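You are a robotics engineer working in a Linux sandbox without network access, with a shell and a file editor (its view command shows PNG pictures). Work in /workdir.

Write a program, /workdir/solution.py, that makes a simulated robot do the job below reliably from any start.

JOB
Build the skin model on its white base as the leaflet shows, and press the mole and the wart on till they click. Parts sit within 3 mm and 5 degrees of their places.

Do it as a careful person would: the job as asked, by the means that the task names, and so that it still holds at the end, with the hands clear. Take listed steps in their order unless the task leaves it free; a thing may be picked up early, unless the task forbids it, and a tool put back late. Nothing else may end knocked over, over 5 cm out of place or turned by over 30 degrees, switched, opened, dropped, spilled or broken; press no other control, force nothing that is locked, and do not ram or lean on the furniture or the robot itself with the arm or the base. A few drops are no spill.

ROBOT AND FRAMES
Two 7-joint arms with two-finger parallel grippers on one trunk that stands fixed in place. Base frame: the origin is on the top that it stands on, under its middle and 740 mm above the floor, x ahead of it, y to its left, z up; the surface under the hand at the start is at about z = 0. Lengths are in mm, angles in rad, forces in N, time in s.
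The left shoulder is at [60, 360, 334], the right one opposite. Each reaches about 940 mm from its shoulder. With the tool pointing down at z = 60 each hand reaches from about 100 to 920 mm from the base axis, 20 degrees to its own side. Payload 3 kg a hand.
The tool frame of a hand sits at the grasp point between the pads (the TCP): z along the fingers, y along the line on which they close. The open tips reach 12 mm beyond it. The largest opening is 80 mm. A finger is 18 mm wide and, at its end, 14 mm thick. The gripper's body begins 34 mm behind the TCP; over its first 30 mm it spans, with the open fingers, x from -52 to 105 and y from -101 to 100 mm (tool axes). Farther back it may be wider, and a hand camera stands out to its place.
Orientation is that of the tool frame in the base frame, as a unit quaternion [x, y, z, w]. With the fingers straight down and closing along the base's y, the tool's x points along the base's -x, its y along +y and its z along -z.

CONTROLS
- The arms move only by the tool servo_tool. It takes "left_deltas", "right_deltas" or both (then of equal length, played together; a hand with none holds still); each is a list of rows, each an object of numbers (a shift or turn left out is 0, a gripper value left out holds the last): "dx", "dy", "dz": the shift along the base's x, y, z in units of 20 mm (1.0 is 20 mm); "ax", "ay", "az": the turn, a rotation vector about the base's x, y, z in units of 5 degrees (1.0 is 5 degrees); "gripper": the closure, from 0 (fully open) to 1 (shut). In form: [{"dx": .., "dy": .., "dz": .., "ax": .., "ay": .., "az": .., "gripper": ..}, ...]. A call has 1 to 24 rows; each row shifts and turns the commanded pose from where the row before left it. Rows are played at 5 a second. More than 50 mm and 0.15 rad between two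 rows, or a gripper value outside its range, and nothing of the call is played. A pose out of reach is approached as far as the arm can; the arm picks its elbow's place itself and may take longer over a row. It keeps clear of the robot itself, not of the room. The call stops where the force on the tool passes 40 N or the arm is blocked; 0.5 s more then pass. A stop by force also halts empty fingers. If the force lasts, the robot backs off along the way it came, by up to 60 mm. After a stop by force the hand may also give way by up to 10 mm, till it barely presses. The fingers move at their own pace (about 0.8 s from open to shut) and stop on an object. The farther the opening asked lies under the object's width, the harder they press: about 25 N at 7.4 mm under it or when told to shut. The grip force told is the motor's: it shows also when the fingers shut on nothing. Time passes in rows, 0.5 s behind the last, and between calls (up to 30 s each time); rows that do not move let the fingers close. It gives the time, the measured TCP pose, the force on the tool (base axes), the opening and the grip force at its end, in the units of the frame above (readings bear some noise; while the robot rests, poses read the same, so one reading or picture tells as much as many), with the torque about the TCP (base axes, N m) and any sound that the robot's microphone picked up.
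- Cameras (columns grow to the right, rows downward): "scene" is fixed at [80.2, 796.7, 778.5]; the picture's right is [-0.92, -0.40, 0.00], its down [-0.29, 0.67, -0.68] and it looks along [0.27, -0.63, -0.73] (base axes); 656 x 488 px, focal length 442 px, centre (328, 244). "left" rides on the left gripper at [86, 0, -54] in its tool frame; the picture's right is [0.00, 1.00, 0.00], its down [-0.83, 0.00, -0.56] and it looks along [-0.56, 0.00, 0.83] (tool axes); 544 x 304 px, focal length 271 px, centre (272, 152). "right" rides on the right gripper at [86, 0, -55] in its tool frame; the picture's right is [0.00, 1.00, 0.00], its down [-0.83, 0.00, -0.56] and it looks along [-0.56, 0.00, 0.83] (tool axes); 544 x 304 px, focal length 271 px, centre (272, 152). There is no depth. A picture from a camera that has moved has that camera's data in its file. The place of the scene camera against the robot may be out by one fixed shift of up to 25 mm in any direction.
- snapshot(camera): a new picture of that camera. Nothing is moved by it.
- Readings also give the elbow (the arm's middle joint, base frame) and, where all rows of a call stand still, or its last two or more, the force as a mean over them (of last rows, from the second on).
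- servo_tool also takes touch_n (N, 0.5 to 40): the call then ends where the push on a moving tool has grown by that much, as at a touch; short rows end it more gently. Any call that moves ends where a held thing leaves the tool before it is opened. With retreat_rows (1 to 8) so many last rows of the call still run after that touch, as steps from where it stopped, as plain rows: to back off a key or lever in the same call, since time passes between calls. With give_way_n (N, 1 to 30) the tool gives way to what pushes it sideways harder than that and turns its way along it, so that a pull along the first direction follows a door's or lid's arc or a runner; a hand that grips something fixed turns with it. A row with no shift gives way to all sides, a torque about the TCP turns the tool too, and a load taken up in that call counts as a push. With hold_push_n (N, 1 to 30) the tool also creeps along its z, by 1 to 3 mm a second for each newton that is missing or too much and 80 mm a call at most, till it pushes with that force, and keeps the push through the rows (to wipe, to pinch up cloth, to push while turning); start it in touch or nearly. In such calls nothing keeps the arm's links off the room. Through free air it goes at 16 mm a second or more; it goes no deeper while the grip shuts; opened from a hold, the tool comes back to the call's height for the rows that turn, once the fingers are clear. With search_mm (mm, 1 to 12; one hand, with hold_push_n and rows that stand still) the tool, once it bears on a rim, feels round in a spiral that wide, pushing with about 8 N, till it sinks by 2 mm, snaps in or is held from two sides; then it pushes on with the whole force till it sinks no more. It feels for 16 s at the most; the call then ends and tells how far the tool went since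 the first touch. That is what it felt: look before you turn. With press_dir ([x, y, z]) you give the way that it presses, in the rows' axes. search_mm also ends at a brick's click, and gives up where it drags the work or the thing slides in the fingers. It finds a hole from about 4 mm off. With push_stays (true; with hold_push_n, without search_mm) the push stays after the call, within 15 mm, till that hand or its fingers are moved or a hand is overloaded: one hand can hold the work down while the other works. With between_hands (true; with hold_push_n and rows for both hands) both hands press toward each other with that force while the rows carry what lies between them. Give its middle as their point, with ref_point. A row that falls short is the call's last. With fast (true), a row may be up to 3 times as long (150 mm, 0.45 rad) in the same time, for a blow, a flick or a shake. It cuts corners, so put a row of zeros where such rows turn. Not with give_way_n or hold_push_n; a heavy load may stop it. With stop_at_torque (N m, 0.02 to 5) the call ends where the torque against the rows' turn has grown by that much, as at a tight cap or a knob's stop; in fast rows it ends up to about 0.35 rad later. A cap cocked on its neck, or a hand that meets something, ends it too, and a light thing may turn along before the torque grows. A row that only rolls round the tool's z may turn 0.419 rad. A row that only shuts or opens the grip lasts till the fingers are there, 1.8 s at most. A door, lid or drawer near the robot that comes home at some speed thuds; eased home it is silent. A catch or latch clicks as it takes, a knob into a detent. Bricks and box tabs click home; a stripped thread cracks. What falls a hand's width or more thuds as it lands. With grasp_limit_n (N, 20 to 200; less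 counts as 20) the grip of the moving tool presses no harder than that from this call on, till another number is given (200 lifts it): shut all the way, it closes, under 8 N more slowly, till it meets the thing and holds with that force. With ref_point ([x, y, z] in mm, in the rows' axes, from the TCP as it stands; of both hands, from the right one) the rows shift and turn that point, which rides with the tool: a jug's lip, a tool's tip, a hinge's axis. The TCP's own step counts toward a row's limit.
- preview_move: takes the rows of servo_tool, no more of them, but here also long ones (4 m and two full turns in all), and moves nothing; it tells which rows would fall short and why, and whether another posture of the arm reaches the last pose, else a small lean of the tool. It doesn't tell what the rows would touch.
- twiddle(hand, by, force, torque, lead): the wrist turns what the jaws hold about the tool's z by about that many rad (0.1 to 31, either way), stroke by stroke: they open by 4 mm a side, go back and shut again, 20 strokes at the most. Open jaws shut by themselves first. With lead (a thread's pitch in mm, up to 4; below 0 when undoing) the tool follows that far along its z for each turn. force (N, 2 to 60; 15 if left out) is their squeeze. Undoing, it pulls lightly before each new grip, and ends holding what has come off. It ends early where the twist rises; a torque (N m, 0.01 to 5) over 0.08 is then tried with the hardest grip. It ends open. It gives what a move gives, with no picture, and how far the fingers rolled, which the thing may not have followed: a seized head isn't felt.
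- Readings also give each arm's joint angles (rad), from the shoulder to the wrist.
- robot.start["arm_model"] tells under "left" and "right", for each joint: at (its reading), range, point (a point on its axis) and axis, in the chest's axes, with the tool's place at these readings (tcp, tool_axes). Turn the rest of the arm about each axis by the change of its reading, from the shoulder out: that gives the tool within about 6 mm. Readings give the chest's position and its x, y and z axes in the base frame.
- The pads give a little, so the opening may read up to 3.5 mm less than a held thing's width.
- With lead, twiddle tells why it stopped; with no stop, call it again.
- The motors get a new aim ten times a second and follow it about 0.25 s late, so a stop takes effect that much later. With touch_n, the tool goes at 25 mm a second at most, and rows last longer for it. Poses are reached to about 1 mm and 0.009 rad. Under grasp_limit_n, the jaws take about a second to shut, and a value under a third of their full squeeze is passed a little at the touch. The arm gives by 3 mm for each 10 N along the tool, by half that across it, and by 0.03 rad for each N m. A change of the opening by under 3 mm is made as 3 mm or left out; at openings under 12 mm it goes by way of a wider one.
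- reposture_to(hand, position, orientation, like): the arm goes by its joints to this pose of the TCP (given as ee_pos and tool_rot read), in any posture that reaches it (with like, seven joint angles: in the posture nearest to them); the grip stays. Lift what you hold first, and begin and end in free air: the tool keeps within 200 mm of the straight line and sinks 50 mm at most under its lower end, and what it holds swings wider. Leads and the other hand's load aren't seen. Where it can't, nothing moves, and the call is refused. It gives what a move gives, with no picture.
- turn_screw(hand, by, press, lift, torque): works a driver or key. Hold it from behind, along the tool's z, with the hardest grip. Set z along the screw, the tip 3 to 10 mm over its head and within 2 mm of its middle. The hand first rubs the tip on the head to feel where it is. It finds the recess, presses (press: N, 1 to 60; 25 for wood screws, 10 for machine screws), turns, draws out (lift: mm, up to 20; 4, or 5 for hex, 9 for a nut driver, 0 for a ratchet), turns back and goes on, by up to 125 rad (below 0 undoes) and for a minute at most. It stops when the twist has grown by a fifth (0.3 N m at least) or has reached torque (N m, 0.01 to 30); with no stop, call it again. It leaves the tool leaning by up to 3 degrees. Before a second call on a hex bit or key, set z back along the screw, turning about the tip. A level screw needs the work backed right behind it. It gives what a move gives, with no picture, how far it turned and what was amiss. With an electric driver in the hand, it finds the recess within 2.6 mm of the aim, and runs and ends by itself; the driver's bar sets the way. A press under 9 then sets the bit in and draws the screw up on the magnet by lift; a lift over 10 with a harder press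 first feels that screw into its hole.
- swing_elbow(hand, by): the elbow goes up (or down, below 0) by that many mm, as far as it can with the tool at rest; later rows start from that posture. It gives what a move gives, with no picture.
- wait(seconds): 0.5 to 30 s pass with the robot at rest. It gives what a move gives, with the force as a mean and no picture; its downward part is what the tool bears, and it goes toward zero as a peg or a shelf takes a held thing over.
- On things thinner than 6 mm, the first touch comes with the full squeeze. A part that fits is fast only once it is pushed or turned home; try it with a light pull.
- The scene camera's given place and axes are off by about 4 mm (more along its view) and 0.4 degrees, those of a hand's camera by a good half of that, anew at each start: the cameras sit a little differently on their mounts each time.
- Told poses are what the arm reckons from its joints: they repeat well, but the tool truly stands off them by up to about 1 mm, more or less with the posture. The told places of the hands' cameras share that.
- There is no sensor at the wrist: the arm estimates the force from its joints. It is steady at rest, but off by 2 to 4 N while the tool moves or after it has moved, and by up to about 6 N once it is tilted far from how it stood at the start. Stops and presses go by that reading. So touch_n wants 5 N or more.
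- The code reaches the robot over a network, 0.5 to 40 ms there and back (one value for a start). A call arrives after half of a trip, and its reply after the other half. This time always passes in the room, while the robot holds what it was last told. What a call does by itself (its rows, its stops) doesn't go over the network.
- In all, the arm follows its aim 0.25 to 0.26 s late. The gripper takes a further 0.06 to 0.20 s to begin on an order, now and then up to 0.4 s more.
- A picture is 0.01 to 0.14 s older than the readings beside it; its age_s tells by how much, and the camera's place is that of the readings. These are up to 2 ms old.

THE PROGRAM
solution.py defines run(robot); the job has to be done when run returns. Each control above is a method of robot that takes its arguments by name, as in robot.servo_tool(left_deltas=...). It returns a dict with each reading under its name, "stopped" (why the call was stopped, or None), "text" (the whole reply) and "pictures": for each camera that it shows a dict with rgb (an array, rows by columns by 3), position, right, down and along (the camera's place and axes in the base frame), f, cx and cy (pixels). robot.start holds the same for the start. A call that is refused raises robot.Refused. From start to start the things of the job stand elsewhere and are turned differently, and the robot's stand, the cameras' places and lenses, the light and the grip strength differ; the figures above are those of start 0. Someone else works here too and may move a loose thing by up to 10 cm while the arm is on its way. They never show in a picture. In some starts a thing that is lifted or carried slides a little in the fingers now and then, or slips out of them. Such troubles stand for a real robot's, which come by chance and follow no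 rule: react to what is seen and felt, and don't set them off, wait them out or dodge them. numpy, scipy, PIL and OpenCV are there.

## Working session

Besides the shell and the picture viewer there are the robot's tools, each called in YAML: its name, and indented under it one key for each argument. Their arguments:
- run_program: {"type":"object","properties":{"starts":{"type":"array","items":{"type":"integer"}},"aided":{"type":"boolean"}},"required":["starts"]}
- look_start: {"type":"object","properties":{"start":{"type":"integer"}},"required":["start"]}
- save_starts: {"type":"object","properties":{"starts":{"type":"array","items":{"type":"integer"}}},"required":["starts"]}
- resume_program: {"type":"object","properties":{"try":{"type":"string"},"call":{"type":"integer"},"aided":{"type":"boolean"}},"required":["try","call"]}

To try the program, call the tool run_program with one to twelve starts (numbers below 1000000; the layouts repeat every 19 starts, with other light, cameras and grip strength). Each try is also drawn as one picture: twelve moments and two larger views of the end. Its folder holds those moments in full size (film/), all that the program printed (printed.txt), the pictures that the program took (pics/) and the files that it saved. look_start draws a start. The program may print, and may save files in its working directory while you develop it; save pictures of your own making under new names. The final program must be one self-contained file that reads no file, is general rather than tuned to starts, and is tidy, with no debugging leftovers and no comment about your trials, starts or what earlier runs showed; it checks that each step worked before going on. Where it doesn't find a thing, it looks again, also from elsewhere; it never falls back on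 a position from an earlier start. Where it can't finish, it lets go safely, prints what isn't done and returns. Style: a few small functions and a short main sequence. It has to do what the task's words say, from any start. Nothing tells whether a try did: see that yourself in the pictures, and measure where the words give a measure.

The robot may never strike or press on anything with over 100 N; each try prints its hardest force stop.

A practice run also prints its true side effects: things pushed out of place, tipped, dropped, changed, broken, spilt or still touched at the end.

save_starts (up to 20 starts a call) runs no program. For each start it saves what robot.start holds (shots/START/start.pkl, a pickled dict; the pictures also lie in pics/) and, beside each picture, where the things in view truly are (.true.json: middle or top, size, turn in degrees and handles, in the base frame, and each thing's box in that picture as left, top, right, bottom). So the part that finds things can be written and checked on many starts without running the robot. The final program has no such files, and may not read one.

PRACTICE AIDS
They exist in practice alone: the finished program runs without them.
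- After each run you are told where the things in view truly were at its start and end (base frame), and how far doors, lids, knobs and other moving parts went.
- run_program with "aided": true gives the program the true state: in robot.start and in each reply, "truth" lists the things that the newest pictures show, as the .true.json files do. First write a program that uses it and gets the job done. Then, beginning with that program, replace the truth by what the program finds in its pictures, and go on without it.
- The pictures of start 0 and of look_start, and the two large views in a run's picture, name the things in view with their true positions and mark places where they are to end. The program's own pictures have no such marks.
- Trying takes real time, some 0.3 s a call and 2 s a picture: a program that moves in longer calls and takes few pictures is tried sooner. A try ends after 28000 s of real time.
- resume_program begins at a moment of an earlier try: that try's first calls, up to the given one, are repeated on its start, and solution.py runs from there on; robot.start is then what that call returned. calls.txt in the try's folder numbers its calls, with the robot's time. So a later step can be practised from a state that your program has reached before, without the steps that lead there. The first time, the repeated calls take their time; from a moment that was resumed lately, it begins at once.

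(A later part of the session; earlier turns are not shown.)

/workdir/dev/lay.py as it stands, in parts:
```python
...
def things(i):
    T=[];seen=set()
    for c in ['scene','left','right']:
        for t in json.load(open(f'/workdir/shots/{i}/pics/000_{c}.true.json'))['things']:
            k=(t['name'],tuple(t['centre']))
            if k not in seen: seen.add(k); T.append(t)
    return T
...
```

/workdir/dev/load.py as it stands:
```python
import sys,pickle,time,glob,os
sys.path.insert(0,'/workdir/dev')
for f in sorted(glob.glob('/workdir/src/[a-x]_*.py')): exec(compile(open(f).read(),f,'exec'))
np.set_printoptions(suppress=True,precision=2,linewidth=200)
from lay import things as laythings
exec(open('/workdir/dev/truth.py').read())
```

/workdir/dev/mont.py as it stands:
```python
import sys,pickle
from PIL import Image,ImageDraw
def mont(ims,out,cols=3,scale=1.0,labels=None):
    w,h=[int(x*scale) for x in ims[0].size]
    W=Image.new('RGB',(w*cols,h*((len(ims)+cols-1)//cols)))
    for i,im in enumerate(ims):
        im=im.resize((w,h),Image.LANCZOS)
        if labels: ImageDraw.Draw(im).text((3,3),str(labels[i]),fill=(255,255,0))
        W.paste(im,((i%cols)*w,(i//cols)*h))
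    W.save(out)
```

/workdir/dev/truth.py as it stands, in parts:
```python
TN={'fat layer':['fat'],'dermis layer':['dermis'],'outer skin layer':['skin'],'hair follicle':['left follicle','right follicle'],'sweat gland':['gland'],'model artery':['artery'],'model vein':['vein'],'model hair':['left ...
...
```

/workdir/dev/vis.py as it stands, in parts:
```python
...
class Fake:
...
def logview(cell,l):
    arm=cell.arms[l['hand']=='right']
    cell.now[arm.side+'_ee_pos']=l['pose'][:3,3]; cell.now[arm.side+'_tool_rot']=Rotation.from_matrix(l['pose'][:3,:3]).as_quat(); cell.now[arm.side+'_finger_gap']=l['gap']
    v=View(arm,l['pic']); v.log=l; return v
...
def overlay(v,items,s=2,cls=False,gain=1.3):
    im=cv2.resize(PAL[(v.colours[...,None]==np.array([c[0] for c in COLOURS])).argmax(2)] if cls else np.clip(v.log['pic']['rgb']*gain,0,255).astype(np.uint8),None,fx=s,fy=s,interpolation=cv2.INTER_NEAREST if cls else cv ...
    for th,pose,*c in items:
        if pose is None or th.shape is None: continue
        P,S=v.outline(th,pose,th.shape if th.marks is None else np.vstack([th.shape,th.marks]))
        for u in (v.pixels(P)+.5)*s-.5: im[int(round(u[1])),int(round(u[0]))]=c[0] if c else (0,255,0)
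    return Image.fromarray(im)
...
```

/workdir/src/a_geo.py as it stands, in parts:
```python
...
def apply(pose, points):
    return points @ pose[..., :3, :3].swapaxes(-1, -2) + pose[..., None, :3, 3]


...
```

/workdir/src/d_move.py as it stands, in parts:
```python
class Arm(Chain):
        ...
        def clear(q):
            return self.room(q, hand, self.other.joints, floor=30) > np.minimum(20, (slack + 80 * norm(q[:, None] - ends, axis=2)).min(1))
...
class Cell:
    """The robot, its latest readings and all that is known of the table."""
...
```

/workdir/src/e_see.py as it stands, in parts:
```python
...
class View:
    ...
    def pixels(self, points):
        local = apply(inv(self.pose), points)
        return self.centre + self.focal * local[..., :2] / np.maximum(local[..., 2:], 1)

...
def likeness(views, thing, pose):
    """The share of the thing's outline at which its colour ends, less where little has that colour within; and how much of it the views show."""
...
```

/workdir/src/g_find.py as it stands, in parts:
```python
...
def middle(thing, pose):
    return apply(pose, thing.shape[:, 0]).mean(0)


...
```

```bash
cd /workdir; cat >> dev/vis.py <<'EOF'
RUNS={}
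def state(r,i):
    "cell and view as at picture i of run r"
    if r not in RUNS:
        RUNS.clear(); RUNS[r]=(Cell(Fake(int(r.split('start')[-1]))),pickle.load(open(f'/workdir/runs/{r}/log.pkl','rb')))
    cell,L=RUNS[r]; l=L[i]
    for n,t in cell.things.items(): t.pose=l['things'][n]; t.goal=l['goals'][n]
    for a,m,b in zip(cell.arms,l['mounts'],l['bases']): a.mount=m; a.base=b; a.load=None
    v=logview(cell,l); v.arm.hold=l['hold']; return cell,v
def believed(cell,v):
    th=cell.things[v.log['part']]; return th,(v.log['pose']@v.log['hold'] if v.log['hold'] is not None else th.pose)
EOF
cat > dev/show.py <<'EOF'
# usage: show.py run i,j,k [crop] [cls]
exec(open('/workdir/dev/vis.py').read())
ims=[];lab=[]; crop=int(sys.argv[2]); cls=int(sys.argv[3]); cols=int(sys.argv[4])
for spec in sys.argv[1].split('+'):
  r,ii=spec.split(':')
  for i in map(int,ii.split(',')):
    cell,v=state(r,i); th,P=believed(cell,v) if v.log['part'] else (None,None)
    for c in range(cls+1):
        s=3 if crop else 1
        im=overlay(v,[(th,P)] if crop else [(t,t.pose) for t in cell.things.values()],s,c==1)
        if crop:
            u=np.clip(v.pixels(middle(th,P)[None])[0],crop,np.array([544,304])-crop)*s; im=im.crop((int(u[0]-crop*s),int(u[1]-crop*s),int(u[0]+crop*s),int(u[1]+crop*s)))
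        ims.append(im); lab.append(f"{r[4:]} {i} {v.log['part']} "+('%.2f %.2f'%likeness([v],th,P) if P is not None else ''))
mont(ims,'/workdir/v/m.png',cols,min(1,1600/cols/ims[0].size[0]),lab)
EOF
python dev/show.py 017_start3:67,68,76,77,81,82,86,87,98,99 50 1 6;  grep -E 'inspect|lower F|TROUB|stop|hold' runs/017_start8/dbg.txt | cut -c1-170 | head -60
```

```text
 128 #23 c73 inspect fat True 0.82 [265.1 156.    0. ] err [0.1 0.  0.  0.2] tilt 0/0
 147 #27 c88   hold err [ 0.5 -0.2  1.5  0.2] tilt 0/0 gap 49.8 slid [ 0.5 -0.  -1.5] [ 0.  -0.4 -0.3]
 151 #28 c92   hold err [0.6 0.1 0.9 0.2] tilt 1/0 gap 49.8 slid [ 0.4  0.  -1.6] [-0.1 -0.5 -0.3]
 168 #28 c98 stop sink stopped in row 15 (right hand): the force on the tool changed by as much as was asked; the commanded pose now  [(array([284.5, -57.2,  44.1]), arra
 184 #30 c107 inspect fat True 0.85 [284.5 -49.5  18.5] err [ 0.4 -0.5  0.5  0.2] tilt 0/0 off goal [0.5 0.5 0.5] [-0.1 -0.4 -0. ]
 191 #32 c113 inspect artery True 0.79 [ 408.  -375.7   18.9] err [ 1.   0.3 -1.1 -0. ] tilt 9/0
 219 #36 c134   hold err [-2.8 -4.3 -0.9  0.4] tilt 9/1 gap 49.0 slid [-2.5  0.   0.2] [-0.2  0.5  0.2]
 226 #37 c139   hold err [-0.6 -3.9 -1.6  0.5] tilt 2/12 gap 49.0 slid [-2.1 -0.   0.2] [-0.2  1.   0.4]
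 241 #39 c151 inspect artery True 0.78 [284.1 -30.   47.1] err [ 0.1 -1.  -0.9  0.6] tilt 29/12 off goal [ 0.4  0.1 -0.9] [ 0.  -0.2  0.8]
 255 #41 c161 inspect vein True 0.86 [ 387.7 -416.4   20.6] err [-0.3 -0.4  0.6  0.1] tilt 9/0
 272 #45 c175   hold err [ 0.1  0.9 -0.6 -0.2] tilt 9/1 gap 49.0 slid [-1.  -0.   0.6] [0.1 0.2 0. ]
 276 #46 c179   hold err [-0.4  3.1 -1.7  0.2] tilt 15/23 gap 49.0 slid [-2.8  0.   1.9] [-0.1  1.3  0.1]
 290 #48 c191 inspect vein True 0.84 [285.5 -69.5  49.6] err [-0.5 -0.5  1.6  0.1] tilt 9/24 off goal [1.3 0.5 1.5] [-0.   0.4 -0.1]
 296 #50 c196 inspect dermis True 0.82 [461.8 -94.9   0. ] err [-0.2  0.1  0.  -0.2] tilt 0/0
 324 #54 c215   hold err [-0.1 -0.5  0.7  0.4] tilt 0/1 gap 50.0 slid [ 0.3 -0.  -1. ] [0.2 0.1 0. ]
 330 #55 c219   hold err [-0.6 -0.2  0.5 -0.3] tilt 0/0 gap 50.0 slid [-0.  -0.2 -1. ] [ 0.1  0.  -0. ]
 355 #57 c232 inspect dermis True 0.82 [283.4 -50.9  48.6] err [-0.5 -0.8  0.6  0.1] tilt 0/0 off goal [-0.3 -0.8  0.6] [-0.2  0.1  0.2]
 361 #59 c237 inspect left follicle True 0.83 [510.  265.3   0. ] err [-0.8 -0.7  0.  -0.3] tilt 0/0
 378 #63 c252   hold err [ 0.6 -0.1  0.2 -0. ] tilt 0/5 gap 28.2 slid [-2.1 -0.3 -0.8] [ 0.4 -5.4 -0. ]
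 385 #64 c256   hold err [ 0.5  0.1  1.6 -0.6] tilt 5/2 gap 28.2 slid [-1.8 -0.2 -1.8] [ 0.1 -7.   0.2]
 391 #64 c260 stop sink stopped in row 12 (left hand): the force on the tool changed by as much as was asked; the commanded pose now l [(array([270.2, -10.1, 128.6]), arr
 392 #64 c261 stop sink stopped in row 6 (left hand): the force on the tool changed by as much as was asked; the commanded pose now li [(array([270.1, -10.3, 128.5]), arr
 392 #64 c261   lower False 21.3 [ 0.3 -0.4  2.3]
 394 #65 c264   hold err [0.8 0.1 2.  0.2] tilt 7/1 gap 28.2 slid [-1.2 -0.  -2.2] [-0.2 -6.9  0. ]
 412 #67 c275 inspect left follicle True 0.52 [272.7  -9.8  58.3] err [0.2 0.3 0.3 1. ] tilt 0/0 off goal [0.7 0.2 0.3] [-0.5 -0.   0.1]
 419 #69 c281 inspect gland True 0.77 [367.1 354.7   0. ] err [-0.4  0.3  0.  -0.3] tilt 0/0
 446 #73 c301   hold err [ 0.8 -0.2 -0.1 -0.2] tilt 0/5 gap 27.8 slid [-2.  -0.  -0.2] [ 0.1 -5.1 -0.1]
 453 #74 c306   hold err [ 0.7 -0.   1.   0.2] tilt 5/2 gap 27.8 slid [-1.9 -0.4 -0.9] [ 0.5 -6.6 -0.1]
 462 #74 c312 stop sink stopped in row 8 (right hand): the force on the tool changed by as much as was asked; the commanded pose now l [(array([275. , -49.7, 116.1]), arr
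 462 #74 c312   lower False 7.9 [ 0.4  0.4 -0.1]
 465 #75 c315   hold err [ 0.2 -0.4  1.   0.1] tilt 7/1 gap 27.8 slid [-2.2 -0.4 -0.9] [ 0.4 -7.7  0. ]
 470 #75 c318 stop sink stopped in row 6 (right hand): the force on the tool changed by as much as was asked; the commanded pose now l [(array([275.6, -49.8, 117.7]), arr
 472 #75 c319 stop sink stopped in row 3 (right hand): the force on the tool changed by as much as was asked; the commanded pose now l [(array([275.6, -49.9, 117.7]), arr
 472 #75 c319   lower False 9.5 [ 1.3 -0.2  0.2]
 474 #76 c322   hold err [ 1.  -0.2  1.1  0.4] tilt 7/1 gap 27.8 slid [-2.4 -0.1 -1.1] [ 0.1 -8.  -0.2]
 479 #76 c325 stop sink stopped in row 5 (right hand): the force on the tool changed by as much as was asked; the commanded pose now l [(array([276.6, -49.7, 118.1]), arr
 481 #76 c326 stop sink stopped in row 3 (right hand): the force on the tool changed by as much as was asked; the commanded pose now l [(array([276.6, -49.7, 118.1]), arr
 481 #76 c326   lower False 10.1 [0.4 0.9 1.6]
 483 #77 c329   hold err [ 0.9 -0.   1.4  0.3] tilt 8/1 gap 27.8 slid [-2.  -0.6 -1.4] [ 0.6 -7.8  0. ]
 487 #77 c331 stop sink stopped in row 13 (right hand): the force on the tool changed by as much as was asked; the commanded pose now  [(array([273.9, -49.8, 129.3]), arr
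 489 #77 c332 stop sink stopped in row 6 (right hand): the force on the tool changed by as much as was asked; the commanded pose now l [(array([274. , -49.8, 129.2]), arr
 489 #77 c332   lower False 21.5 [ 1.  -0.7  1.1]
 490 #78 c335   hold err [ 0.8 -0.1  0.5  0.4] tilt 7/1 gap 27.8 slid [-2.1 -0.3 -1.2] [ 0.2 -8.1 -0.2]
 496 #78 c338 stop sink stopped in row 5 (right hand): the force on the tool changed by as much as was asked; the commanded pose now l [(array([275.9, -48.6, 118.1]), arr
 497 #78 c339 stop sink stopped in row 3 (right hand): the force on the tool changed by as much as was asked; the commanded pose now l [(array([276. , -48.6, 118.1]), arr
 497 #78 c339   lower False 10.2 [ 1.7 -1.7  1.5]
 499 #79 c342   hold err [0.4 0.3 1.1 0.8] tilt 8/0 gap 27.8 slid [-2.3 -0.1 -1.3] [ 0.  -8.2 -0.3]
 502 #79 c344 stop sink stopped in row 7 (right hand): the force on the tool changed by as much as was asked; the commanded pose now l [(array([274.8, -51.4, 130.7]), arr
 504 #79 c345 stop sink stopped in row 6 (right hand): the force on the tool changed by as much as was asked; the commanded pose now l [(array([275. , -51.1, 130.6]), arr
 504 #79 c345   lower False 22.9 [ 1.2 -1.1  0.7]
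 505 #80 c348   hold err [0.6 0.4 0.6 0.6] tilt 8/0 gap 27.8 slid [-2.1 -0.2 -1.1] [ 0.2 -8.1 -0.6]
 511 #80 c351 stop sink stopped in row 5 (right hand): the force on the tool changed by as much as was asked; the commanded pose now l [(array([276.6, -48.5, 118. ]), arr
 512 #80 c352 stop sink stopped in row 3 (right hand): the force on the tool changed by as much as was asked; the commanded pose now l [(array([276.7, -48.5, 118. ]), arr
 512 #80 c352   lower False 10.1 [ 0.8 -0.9  0.6]
 514 #81 c355   hold err [0.3 0.4 1.3 0.4] tilt 8/0 gap 27.8 slid [-2.3 -0.1 -1.4] [ 0.2 -8.  -0.6]
 518 #81 c358 stop sink stopped in row 10 (right hand): the force on the tool changed by as much as was asked; the commanded pose now  [(array([274. , -51.7, 130.7]), arr
 520 #81 c359 stop sink stopped in row 7 (right hand): the force on the tool changed by as much as was asked; the commanded pose now l [(array([274.1, -51.9, 130.7]), arr
 520 #81 c359   lower False 23.0 [ 0.9 -0.2  0.8]
 522 #82 c362   hold err [-0.1 -0.4  1.   0.3] tilt 8/0 gap 27.8 slid [-1.7 -0.2 -1.2] [ 0.3 -7.8 -0.5]
 525 #82 c364 stop sink stopped in row 10 (right hand): the force on the tool changed by as much as was asked; the commanded pose now  [(array([277.7, -51.5, 130.4]), arr
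```

View /workdir/v/m.png

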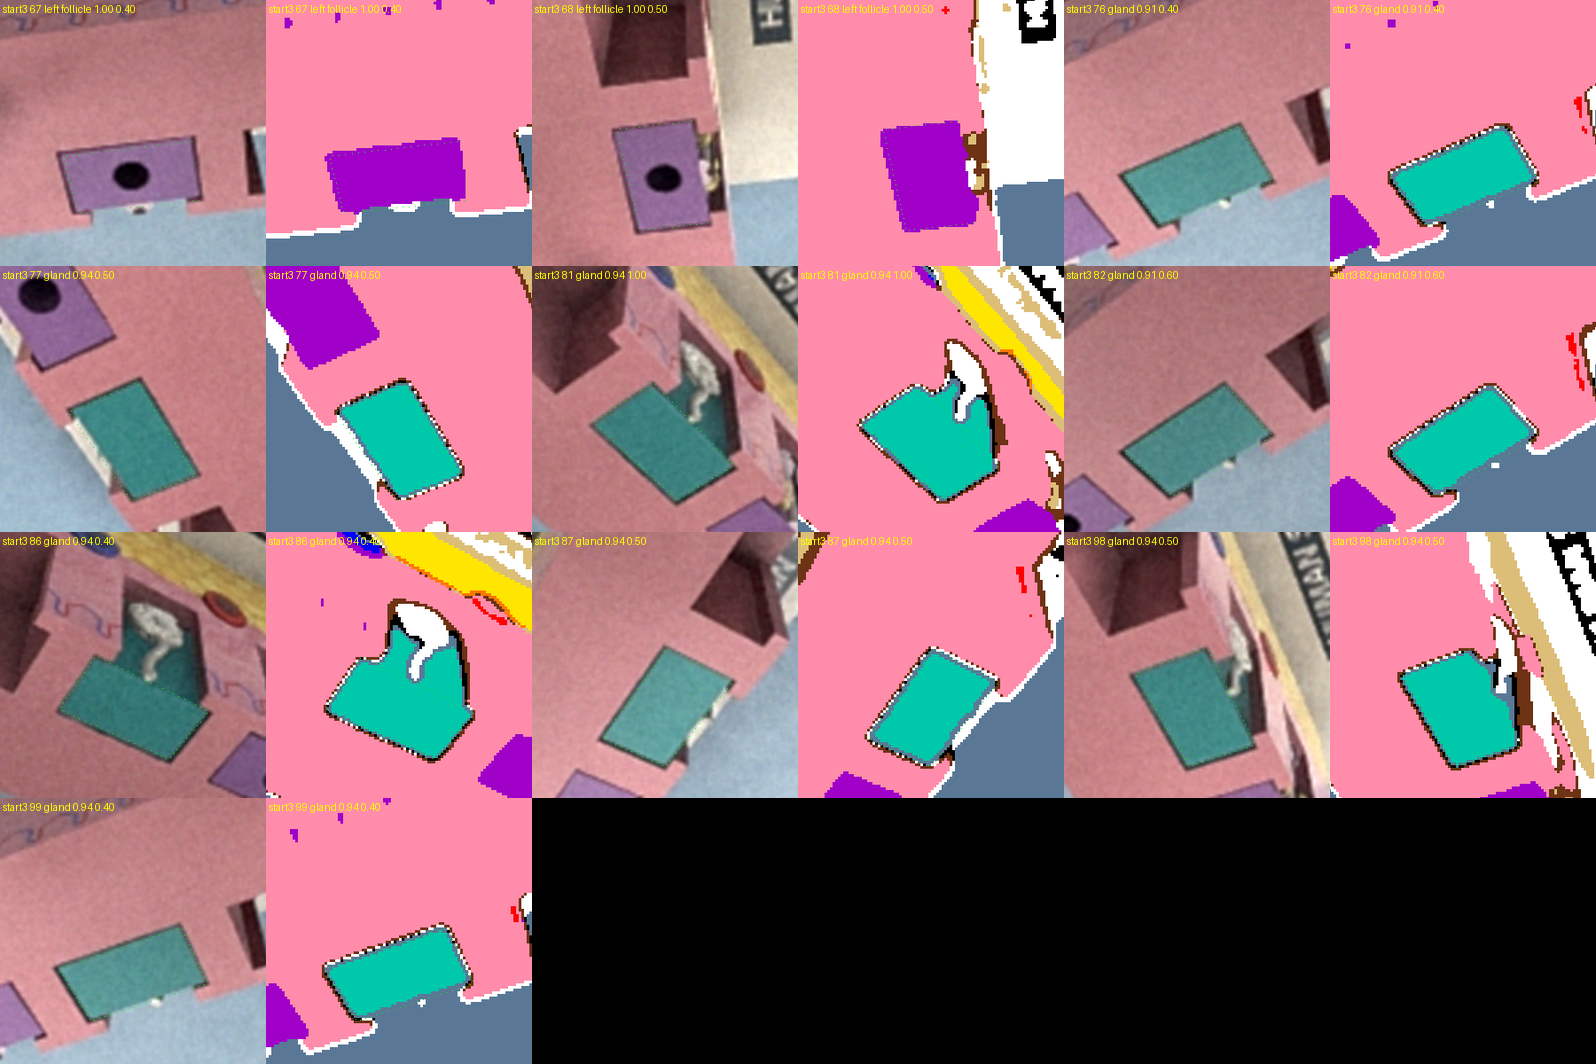

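```bash
cd /workdir; cat > dev/t6.py <<'EOF'
exec(open('/workdir/dev/vis.py').read())
for r in sorted(glob.glob('runs/01[234]_*/log.pkl')):
    L=pickle.load(open(r,'rb')); ref=None; out=[]
    for i,l in enumerate(L):
        if l['hold'] is None or l['tag'].endswith('down'): continue
        n=[k for k in ('fat','artery','vein','dermis','left follicle','gland','right follicle','skin','left hair','right hair','mole','wart') if l['tag'].startswith(k)][0]
        c=[t for t in l['truth'] if t['name'] in TN and n in TN[t['name']]]
        if not c: continue
        t=min(c,key=lambda t:norm(t['centre']-l['pose'][:3,3])); p=apply(inv(l['pose']),np.array([t['centre']],float))[0]
        B=l['pose']@l['hold']; bt=np.degrees(np.arccos(min(1,B[2,2])))
        if l['tag'].endswith('gripped'): ref=p; t0=t['tilt']-bt; continue
        d=p-ref
        if norm(d)>1.5 or (abs(t['tilt']-bt-t0)>1.6 and n not in('artery','vein')): out.append(f"{i} {l['tag']} d{d.round(1)} tilt {t['tilt']}/{bt:.0f} yaw {t['yaw']}/{np.degrees(np.arctan2(B[1,0],B[0,0])):.0f} toolz {l['pose'][2,2]:.2f}")
    print(r,*out,sep='\n   ')
EOF
python dev/t6.py
```

```text
runs/012_start5/log.pkl
   7 fat lifted d[-1.1 -0.4 66.4] tilt 0/1 yaw 34.0/24 toolz -1.00
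   8 fat put hover d[-150.2   63.   164.4] tilt 0/1 yaw 34.0/-90 toolz -1.00
   9 fat above d[-149.6   64.2  122.2] tilt 0/0 yaw 34.0/-90 toolz -1.00
   23 vein lifted d[ 0.1 -0.8  1.3] tilt 9/1 yaw -100.0/-100 toolz -0.98
   32 dermis put hover d[ 1.9 -1.1  0.2] tilt 0/0 yaw -90.0/-90 toolz -1.00
   33 dermis above d[ 1.6 -1.1  0.2] tilt 1/0 yaw -90.0/-90 toolz -1.00
   40 left follicle put hover d[-1.6  0.5  0.8] tilt 1/0 yaw -90.0/-90 toolz -1.00
   41 left follicle above d[-1.1  1.1  0.7] tilt 1/0 yaw -89.0/-90 toolz -1.00
   48 gland put hover d[-1.5 -0.4  0.5] tilt 1/0 yaw -90.0/-90 toolz -1.00
   49 gland above d[-1.9 -0.  -0.1] tilt 1/0 yaw -90.0/-90 toolz -1.00
   56 right follicle put hover d[0.4 1.9 2. ] tilt 1/0 yaw -90.0/-89 toolz -1.00
   57 right follicle above d[-0.1  2.3  1.9] tilt 1/0 yaw -90.0/-90 toolz -1.00
   64 skin put hover d[ 1.8 -1.9  0.7] tilt 1/0 yaw -90.0/-90 toolz -1.00
   65 skin above d[ 1.9 -1.9  1.5] tilt 1/1 yaw -90.0/-90 toolz -1.00
   80 right hair put hover d[-0.4 -1.3  0.7] tilt 2/0 yaw -89.0/-90 toolz -1.00
   81 right hair above d[-0.7 -1.8  0.8] tilt 2/0 yaw -90.0/-90 toolz -1.00
   88 mole put hover d[0.  0.7 1.6] tilt 1/0 yaw 60.0/60 toolz -1.00
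runs/013_start12/log.pkl
   32 dermis put hover d[-1.5 -0.4  1.8] tilt 2/0 yaw -90.0/-90 toolz -0.98
   33 dermis above d[-1.5 -0.3  1.8] tilt 2/0 yaw -90.0/-90 toolz -0.98
runs/013_start24/log.pkl
   84 right hair above d[0.1 0.  0.2] tilt 1/1 yaw -92.0/-90 toolz -1.00
runs/013_start3/log.pkl
runs/013_start8/log.pkl
runs/014_start0/log.pkl
   82 right hair lifted d[ 0.1 -0.5 -0. ] tilt 1/1 yaw -23.0/-22 toolz -0.92
runs/014_start1/log.pkl
   39 left follicle lifted d[ 0.5 -0.6 79.4] tilt 0/0 yaw 53.0/56 toolz -1.00
   40 left follicle put hover d[ 132.1 -287.   153.3] tilt 0/0 yaw 53.0/-91 toolz -1.00
   41 left follicle above d[ 134.5 -286.9   97.8] tilt 0/0 yaw 53.0/-90 toolz -1.00
   64 right follicle put hover d[-1.6  0.4  0.6] tilt 1/1 yaw -90.0/-90 toolz -0.98
   72 skin put hover d[1.6 1.1 0.6] tilt 0/0 yaw -90.0/-91 toolz -1.00
runs/014_start2/log.pkl
runs/014_start3/log.pkl
   64 right follicle put hover d[ 0.4 -1.4 -0.4] tilt 0/0 yaw -90.0/-90 toolz -1.00
runs/014_start4/log.pkl
runs/014_start6/log.pkl
   8 fat put hover d[1.  1.7 0. ] tilt 0/0 yaw 45.0/45 toolz -0.91
   9 fat above d[1.2 1.2 0.5] tilt 0/0 yaw 45.0/45 toolz -0.91
   95 right hair lifted d[0.6 0.3 0.1] tilt 1/1 yaw -27.0/-28 toolz -1.00
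runs/014_start7/log.pkl
   94 mole put hover d[0.2 0.3 0. ] tilt 3/0 yaw 19.0/15 toolz -1.00
   95 mole above d[-0.   0.5  0.6] tilt 3/0 yaw 19.0/15 toolz -1.00
runs/014_start9/log.pkl
   13 fat put hover d[0.1 0.7 2.5] tilt 1/0 yaw -90.0/-90 toolz -1.00
   14 fat above d[0.1 0.4 2.2] tilt 1/0 yaw -90.0/-90 toolz -1.00
   43 dermis put hover d[-0.2 -1.5 -0.4] tilt 0/0 yaw -90.0/-90 toolz -0.82
   59 gland put hover d[ 1.7 -1.1 -0.2] tilt 0/0 yaw -90.0/-90 toolz -0.92
   60 gland above d[ 1.8 -1.9 -0.4] tilt 0/0 yaw -90.0/-90 toolz -0.92
   67 right follicle put hover d[-0.7  1.8 -1.1] tilt 0/0 yaw -90.0/-90 toolz -0.91
   68 right follicle above d[-0.8  2.3 -0.3] tilt 0/0 yaw -90.0/-90 toolz -0.91
   85 skin above d[-0.3 -0.5  3.7] tilt 0/0 yaw -90.0/-90 toolz -1.00
   101 wart above d[-0.3 -0.5 -1.4] tilt 0/0 yaw 14.0/15 toolz -0.71
```

```bash
cd /workdir; sed -i 's/s=3 if crop else 1/s=(3 if crop<70 else 2) if crop else 1/' dev/show.py; python dev/show.py 017_start3:26,27,37,38,39,64,65,66,73,74+017_start8:63,73 100 1 6
```

```text
(no output)
```

View /workdir/v/m.png

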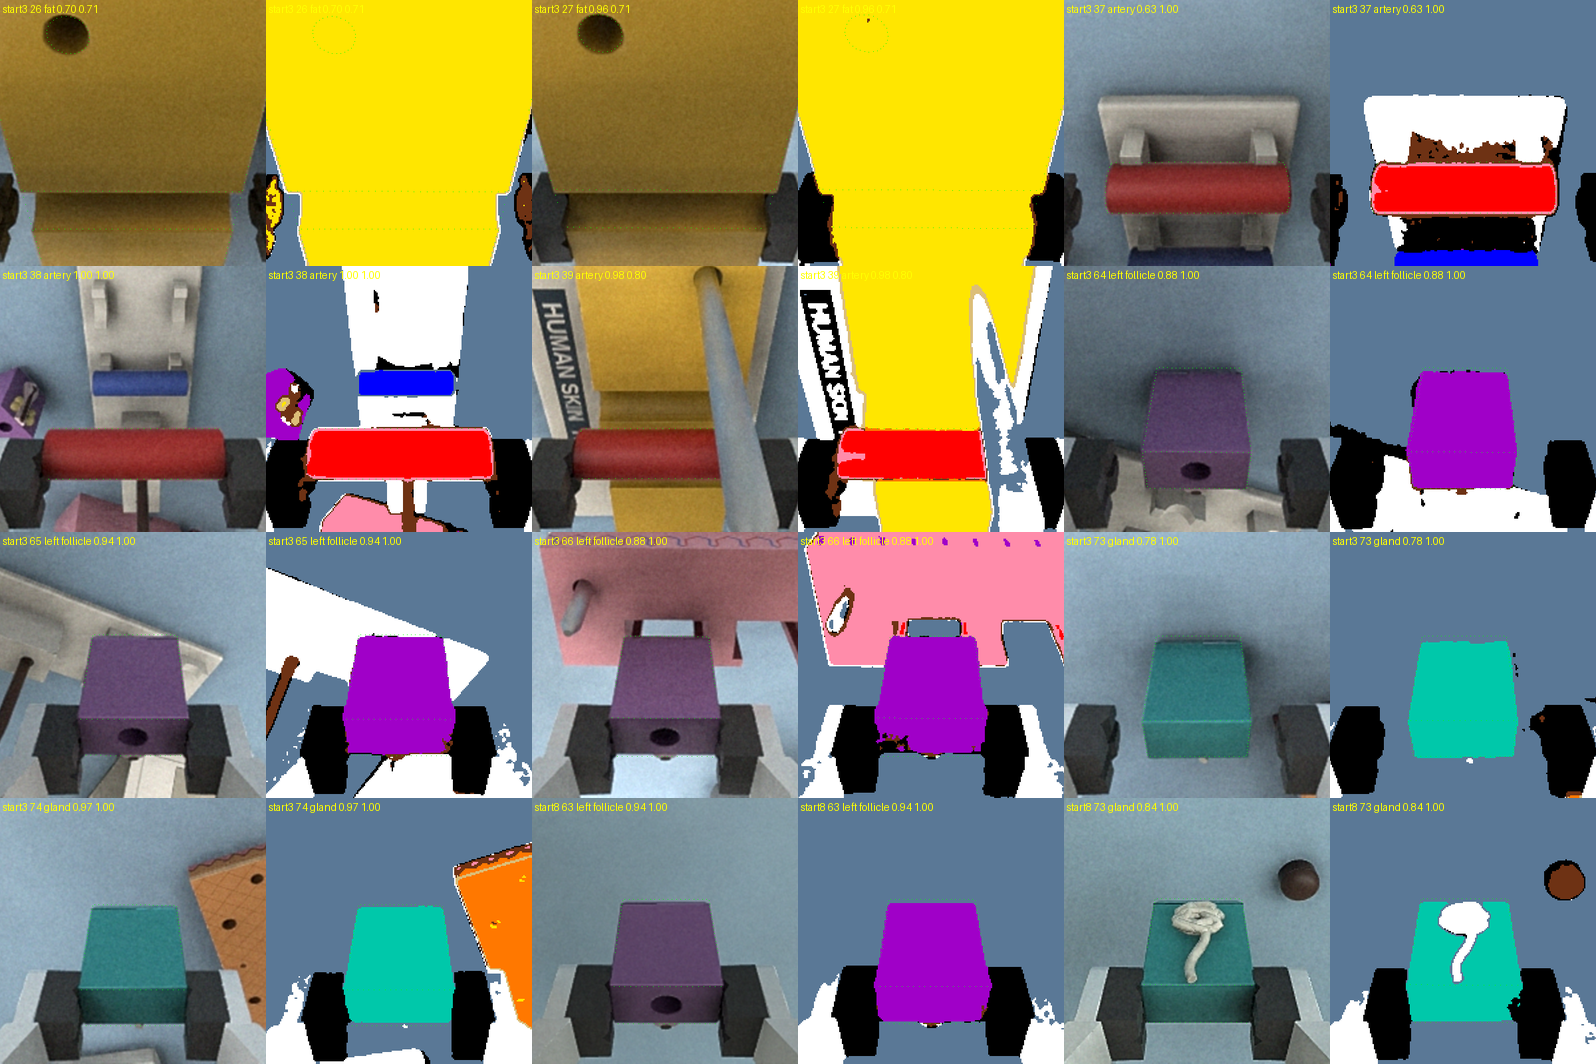

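```bash
cd /workdir; grep -vE 'stop sink|hold err|lower False|survey' runs/017_start8/dbg.txt | cut -c1-170 | sed -n '50,85p'
```

```text
 565 #86 c393 inspect gland True 0.76 [368.1 354.7   0. ] err [ 0.7 -0.7  0.  -0.1] tilt 0/0
 565 #86 c393 choose gland right 3.3 [ 0.  0. 38.] [ 0.  0. -1.] 
 570 #87 c396   confirm err [-0.  -0.4  0.   0.8] tilt 0/0
 571 #88 c398   confirm err [-0.1 -0.5  0.   0.9] tilt 0/0
 577 #89 c404   confirm err [-0.6 -0.7  0.   0.8] tilt 0/0
 600 #91 c420   lower True -0.0 [3.1 1.  4. ]
 610 #93 c427 inspect gland True 0.52 [272.9 -50.6  59.8] err [ 1.5 -0.6  1.8  0.1] tilt 0/0 off goal [ 0.7 -0.6  1.7] [-0.1  0.1 -0.1]
 610 #93 c427 DONE gland
 615 #95 c431 inspect right follicle True 0.81 [ 444.1 -305.2    0. ] err [-0.4  0.   0.  -0.2] tilt 0/0
 615 #95 c431 choose right follicle left 4.0 [ 0.  0. 38.] [ 0.  0. -1.] 
 633 #96 c440   confirm err [-1.4  0.1  0.  -0.5] tilt 0/0
 635 #97 c442 TROUBLE in confirm the right follicle has moved
 636 #97 c443 TROUBLE in pick the right follicle has moved
 640 #99 c447 inspect right follicle True 0.83 [ 456.8 -251.4    0. ] err [-0.7 -0.2  0.   0.4] tilt 0/0
 640 #99 c447 choose right follicle left 3.4 [ 0.  0. 38.] [ 0.  0. -1.] 
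 645 #100 c450   confirm err [-0.8 -0.5  0.  -0.3] tilt 0/0
 647 #101 c452   confirm err [ 0.1 -0.4  0.   0. ] tilt 0/0
 652 #102 c458   confirm err [-0.  -0.6  0.   0. ] tilt 0/0
 675 #104 c472   lower True -0.9 [-1.  -0.5 10.2]
 684 #106 c479 inspect right follicle True 0.42 [271.9 -90.3  58.5] err [   3.4   -0.3    0.5 -179.4] tilt 0/0 off goal [ 0.1 -0.3  0.5] [   0.1    0.1 -179.3]
 684 #106 c479 TROUBLE in choose no way to bring the right follicle to its place
 712 #108 c483 inspect right follicle True 0.46 [272.9 -90.4  59.8] err [  4.4  -0.4   1.7 179.9] tilt 0/0 off goal [ 1.1 -0.3  1.7] [  -0.5    0.2 -180. ]
 712 #108 c483 TROUBLE in choose no way to bring the right follicle to its place
 737 #110 c487 inspect right follicle True 0.50 [273.  -90.5  60.1] err [  4.6  -0.6   2.  179.8] tilt 0/0 off goal [ 1.3 -0.5  2. ] [  0.4  -0.3 179.9]
 737 #110 c487 TROUBLE in choose no way to bring the right follicle to its place
 764 #112 c491 inspect right follicle True 0.52 [272.9 -90.1  59.9] err [   4.4   -0.2    1.9 -179.9] tilt 0/0 off goal [ 1.1 -0.1  1.9] [  -0.4    0.2 -179.8]
 764 #112 c491 TROUBLE in choose no way to bring the right follicle to its place
 788 #114 c495 inspect right follicle True 0.48 [272.8 -89.9  60. ] err [  4.4   0.1   1.9 180. ] tilt 0/0 off goal [1.  0.2 1.9] [  -0.6    0.1 -179.9]
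 788 #114 c495 TROUBLE in choose no way to bring the right follicle to its place
 814 #116 c499 inspect right follicle True 0.49 [272.3 -89.8  59. ] err [  3.9   0.2   1.  179.8] tilt 0/0 off goal [0.5 0.2 0.9] [  0.6   0.  179.9]
 814 #116 c499 TROUBLE in choose no way to bring the right follicle to its place
 841 #118 c503 inspect right follicle True 0.38 [272.1 -91.7  58.6] err [  3.7  -1.5   0.6 179.6] tilt 0/1 off goal [ 0.4 -1.6  0.6] [  0.3   1.2 179.7]
 841 #118 c503 TROUBLE in choose no way to bring the right follicle to its place
 841 #118 c503 end cpu 208
```

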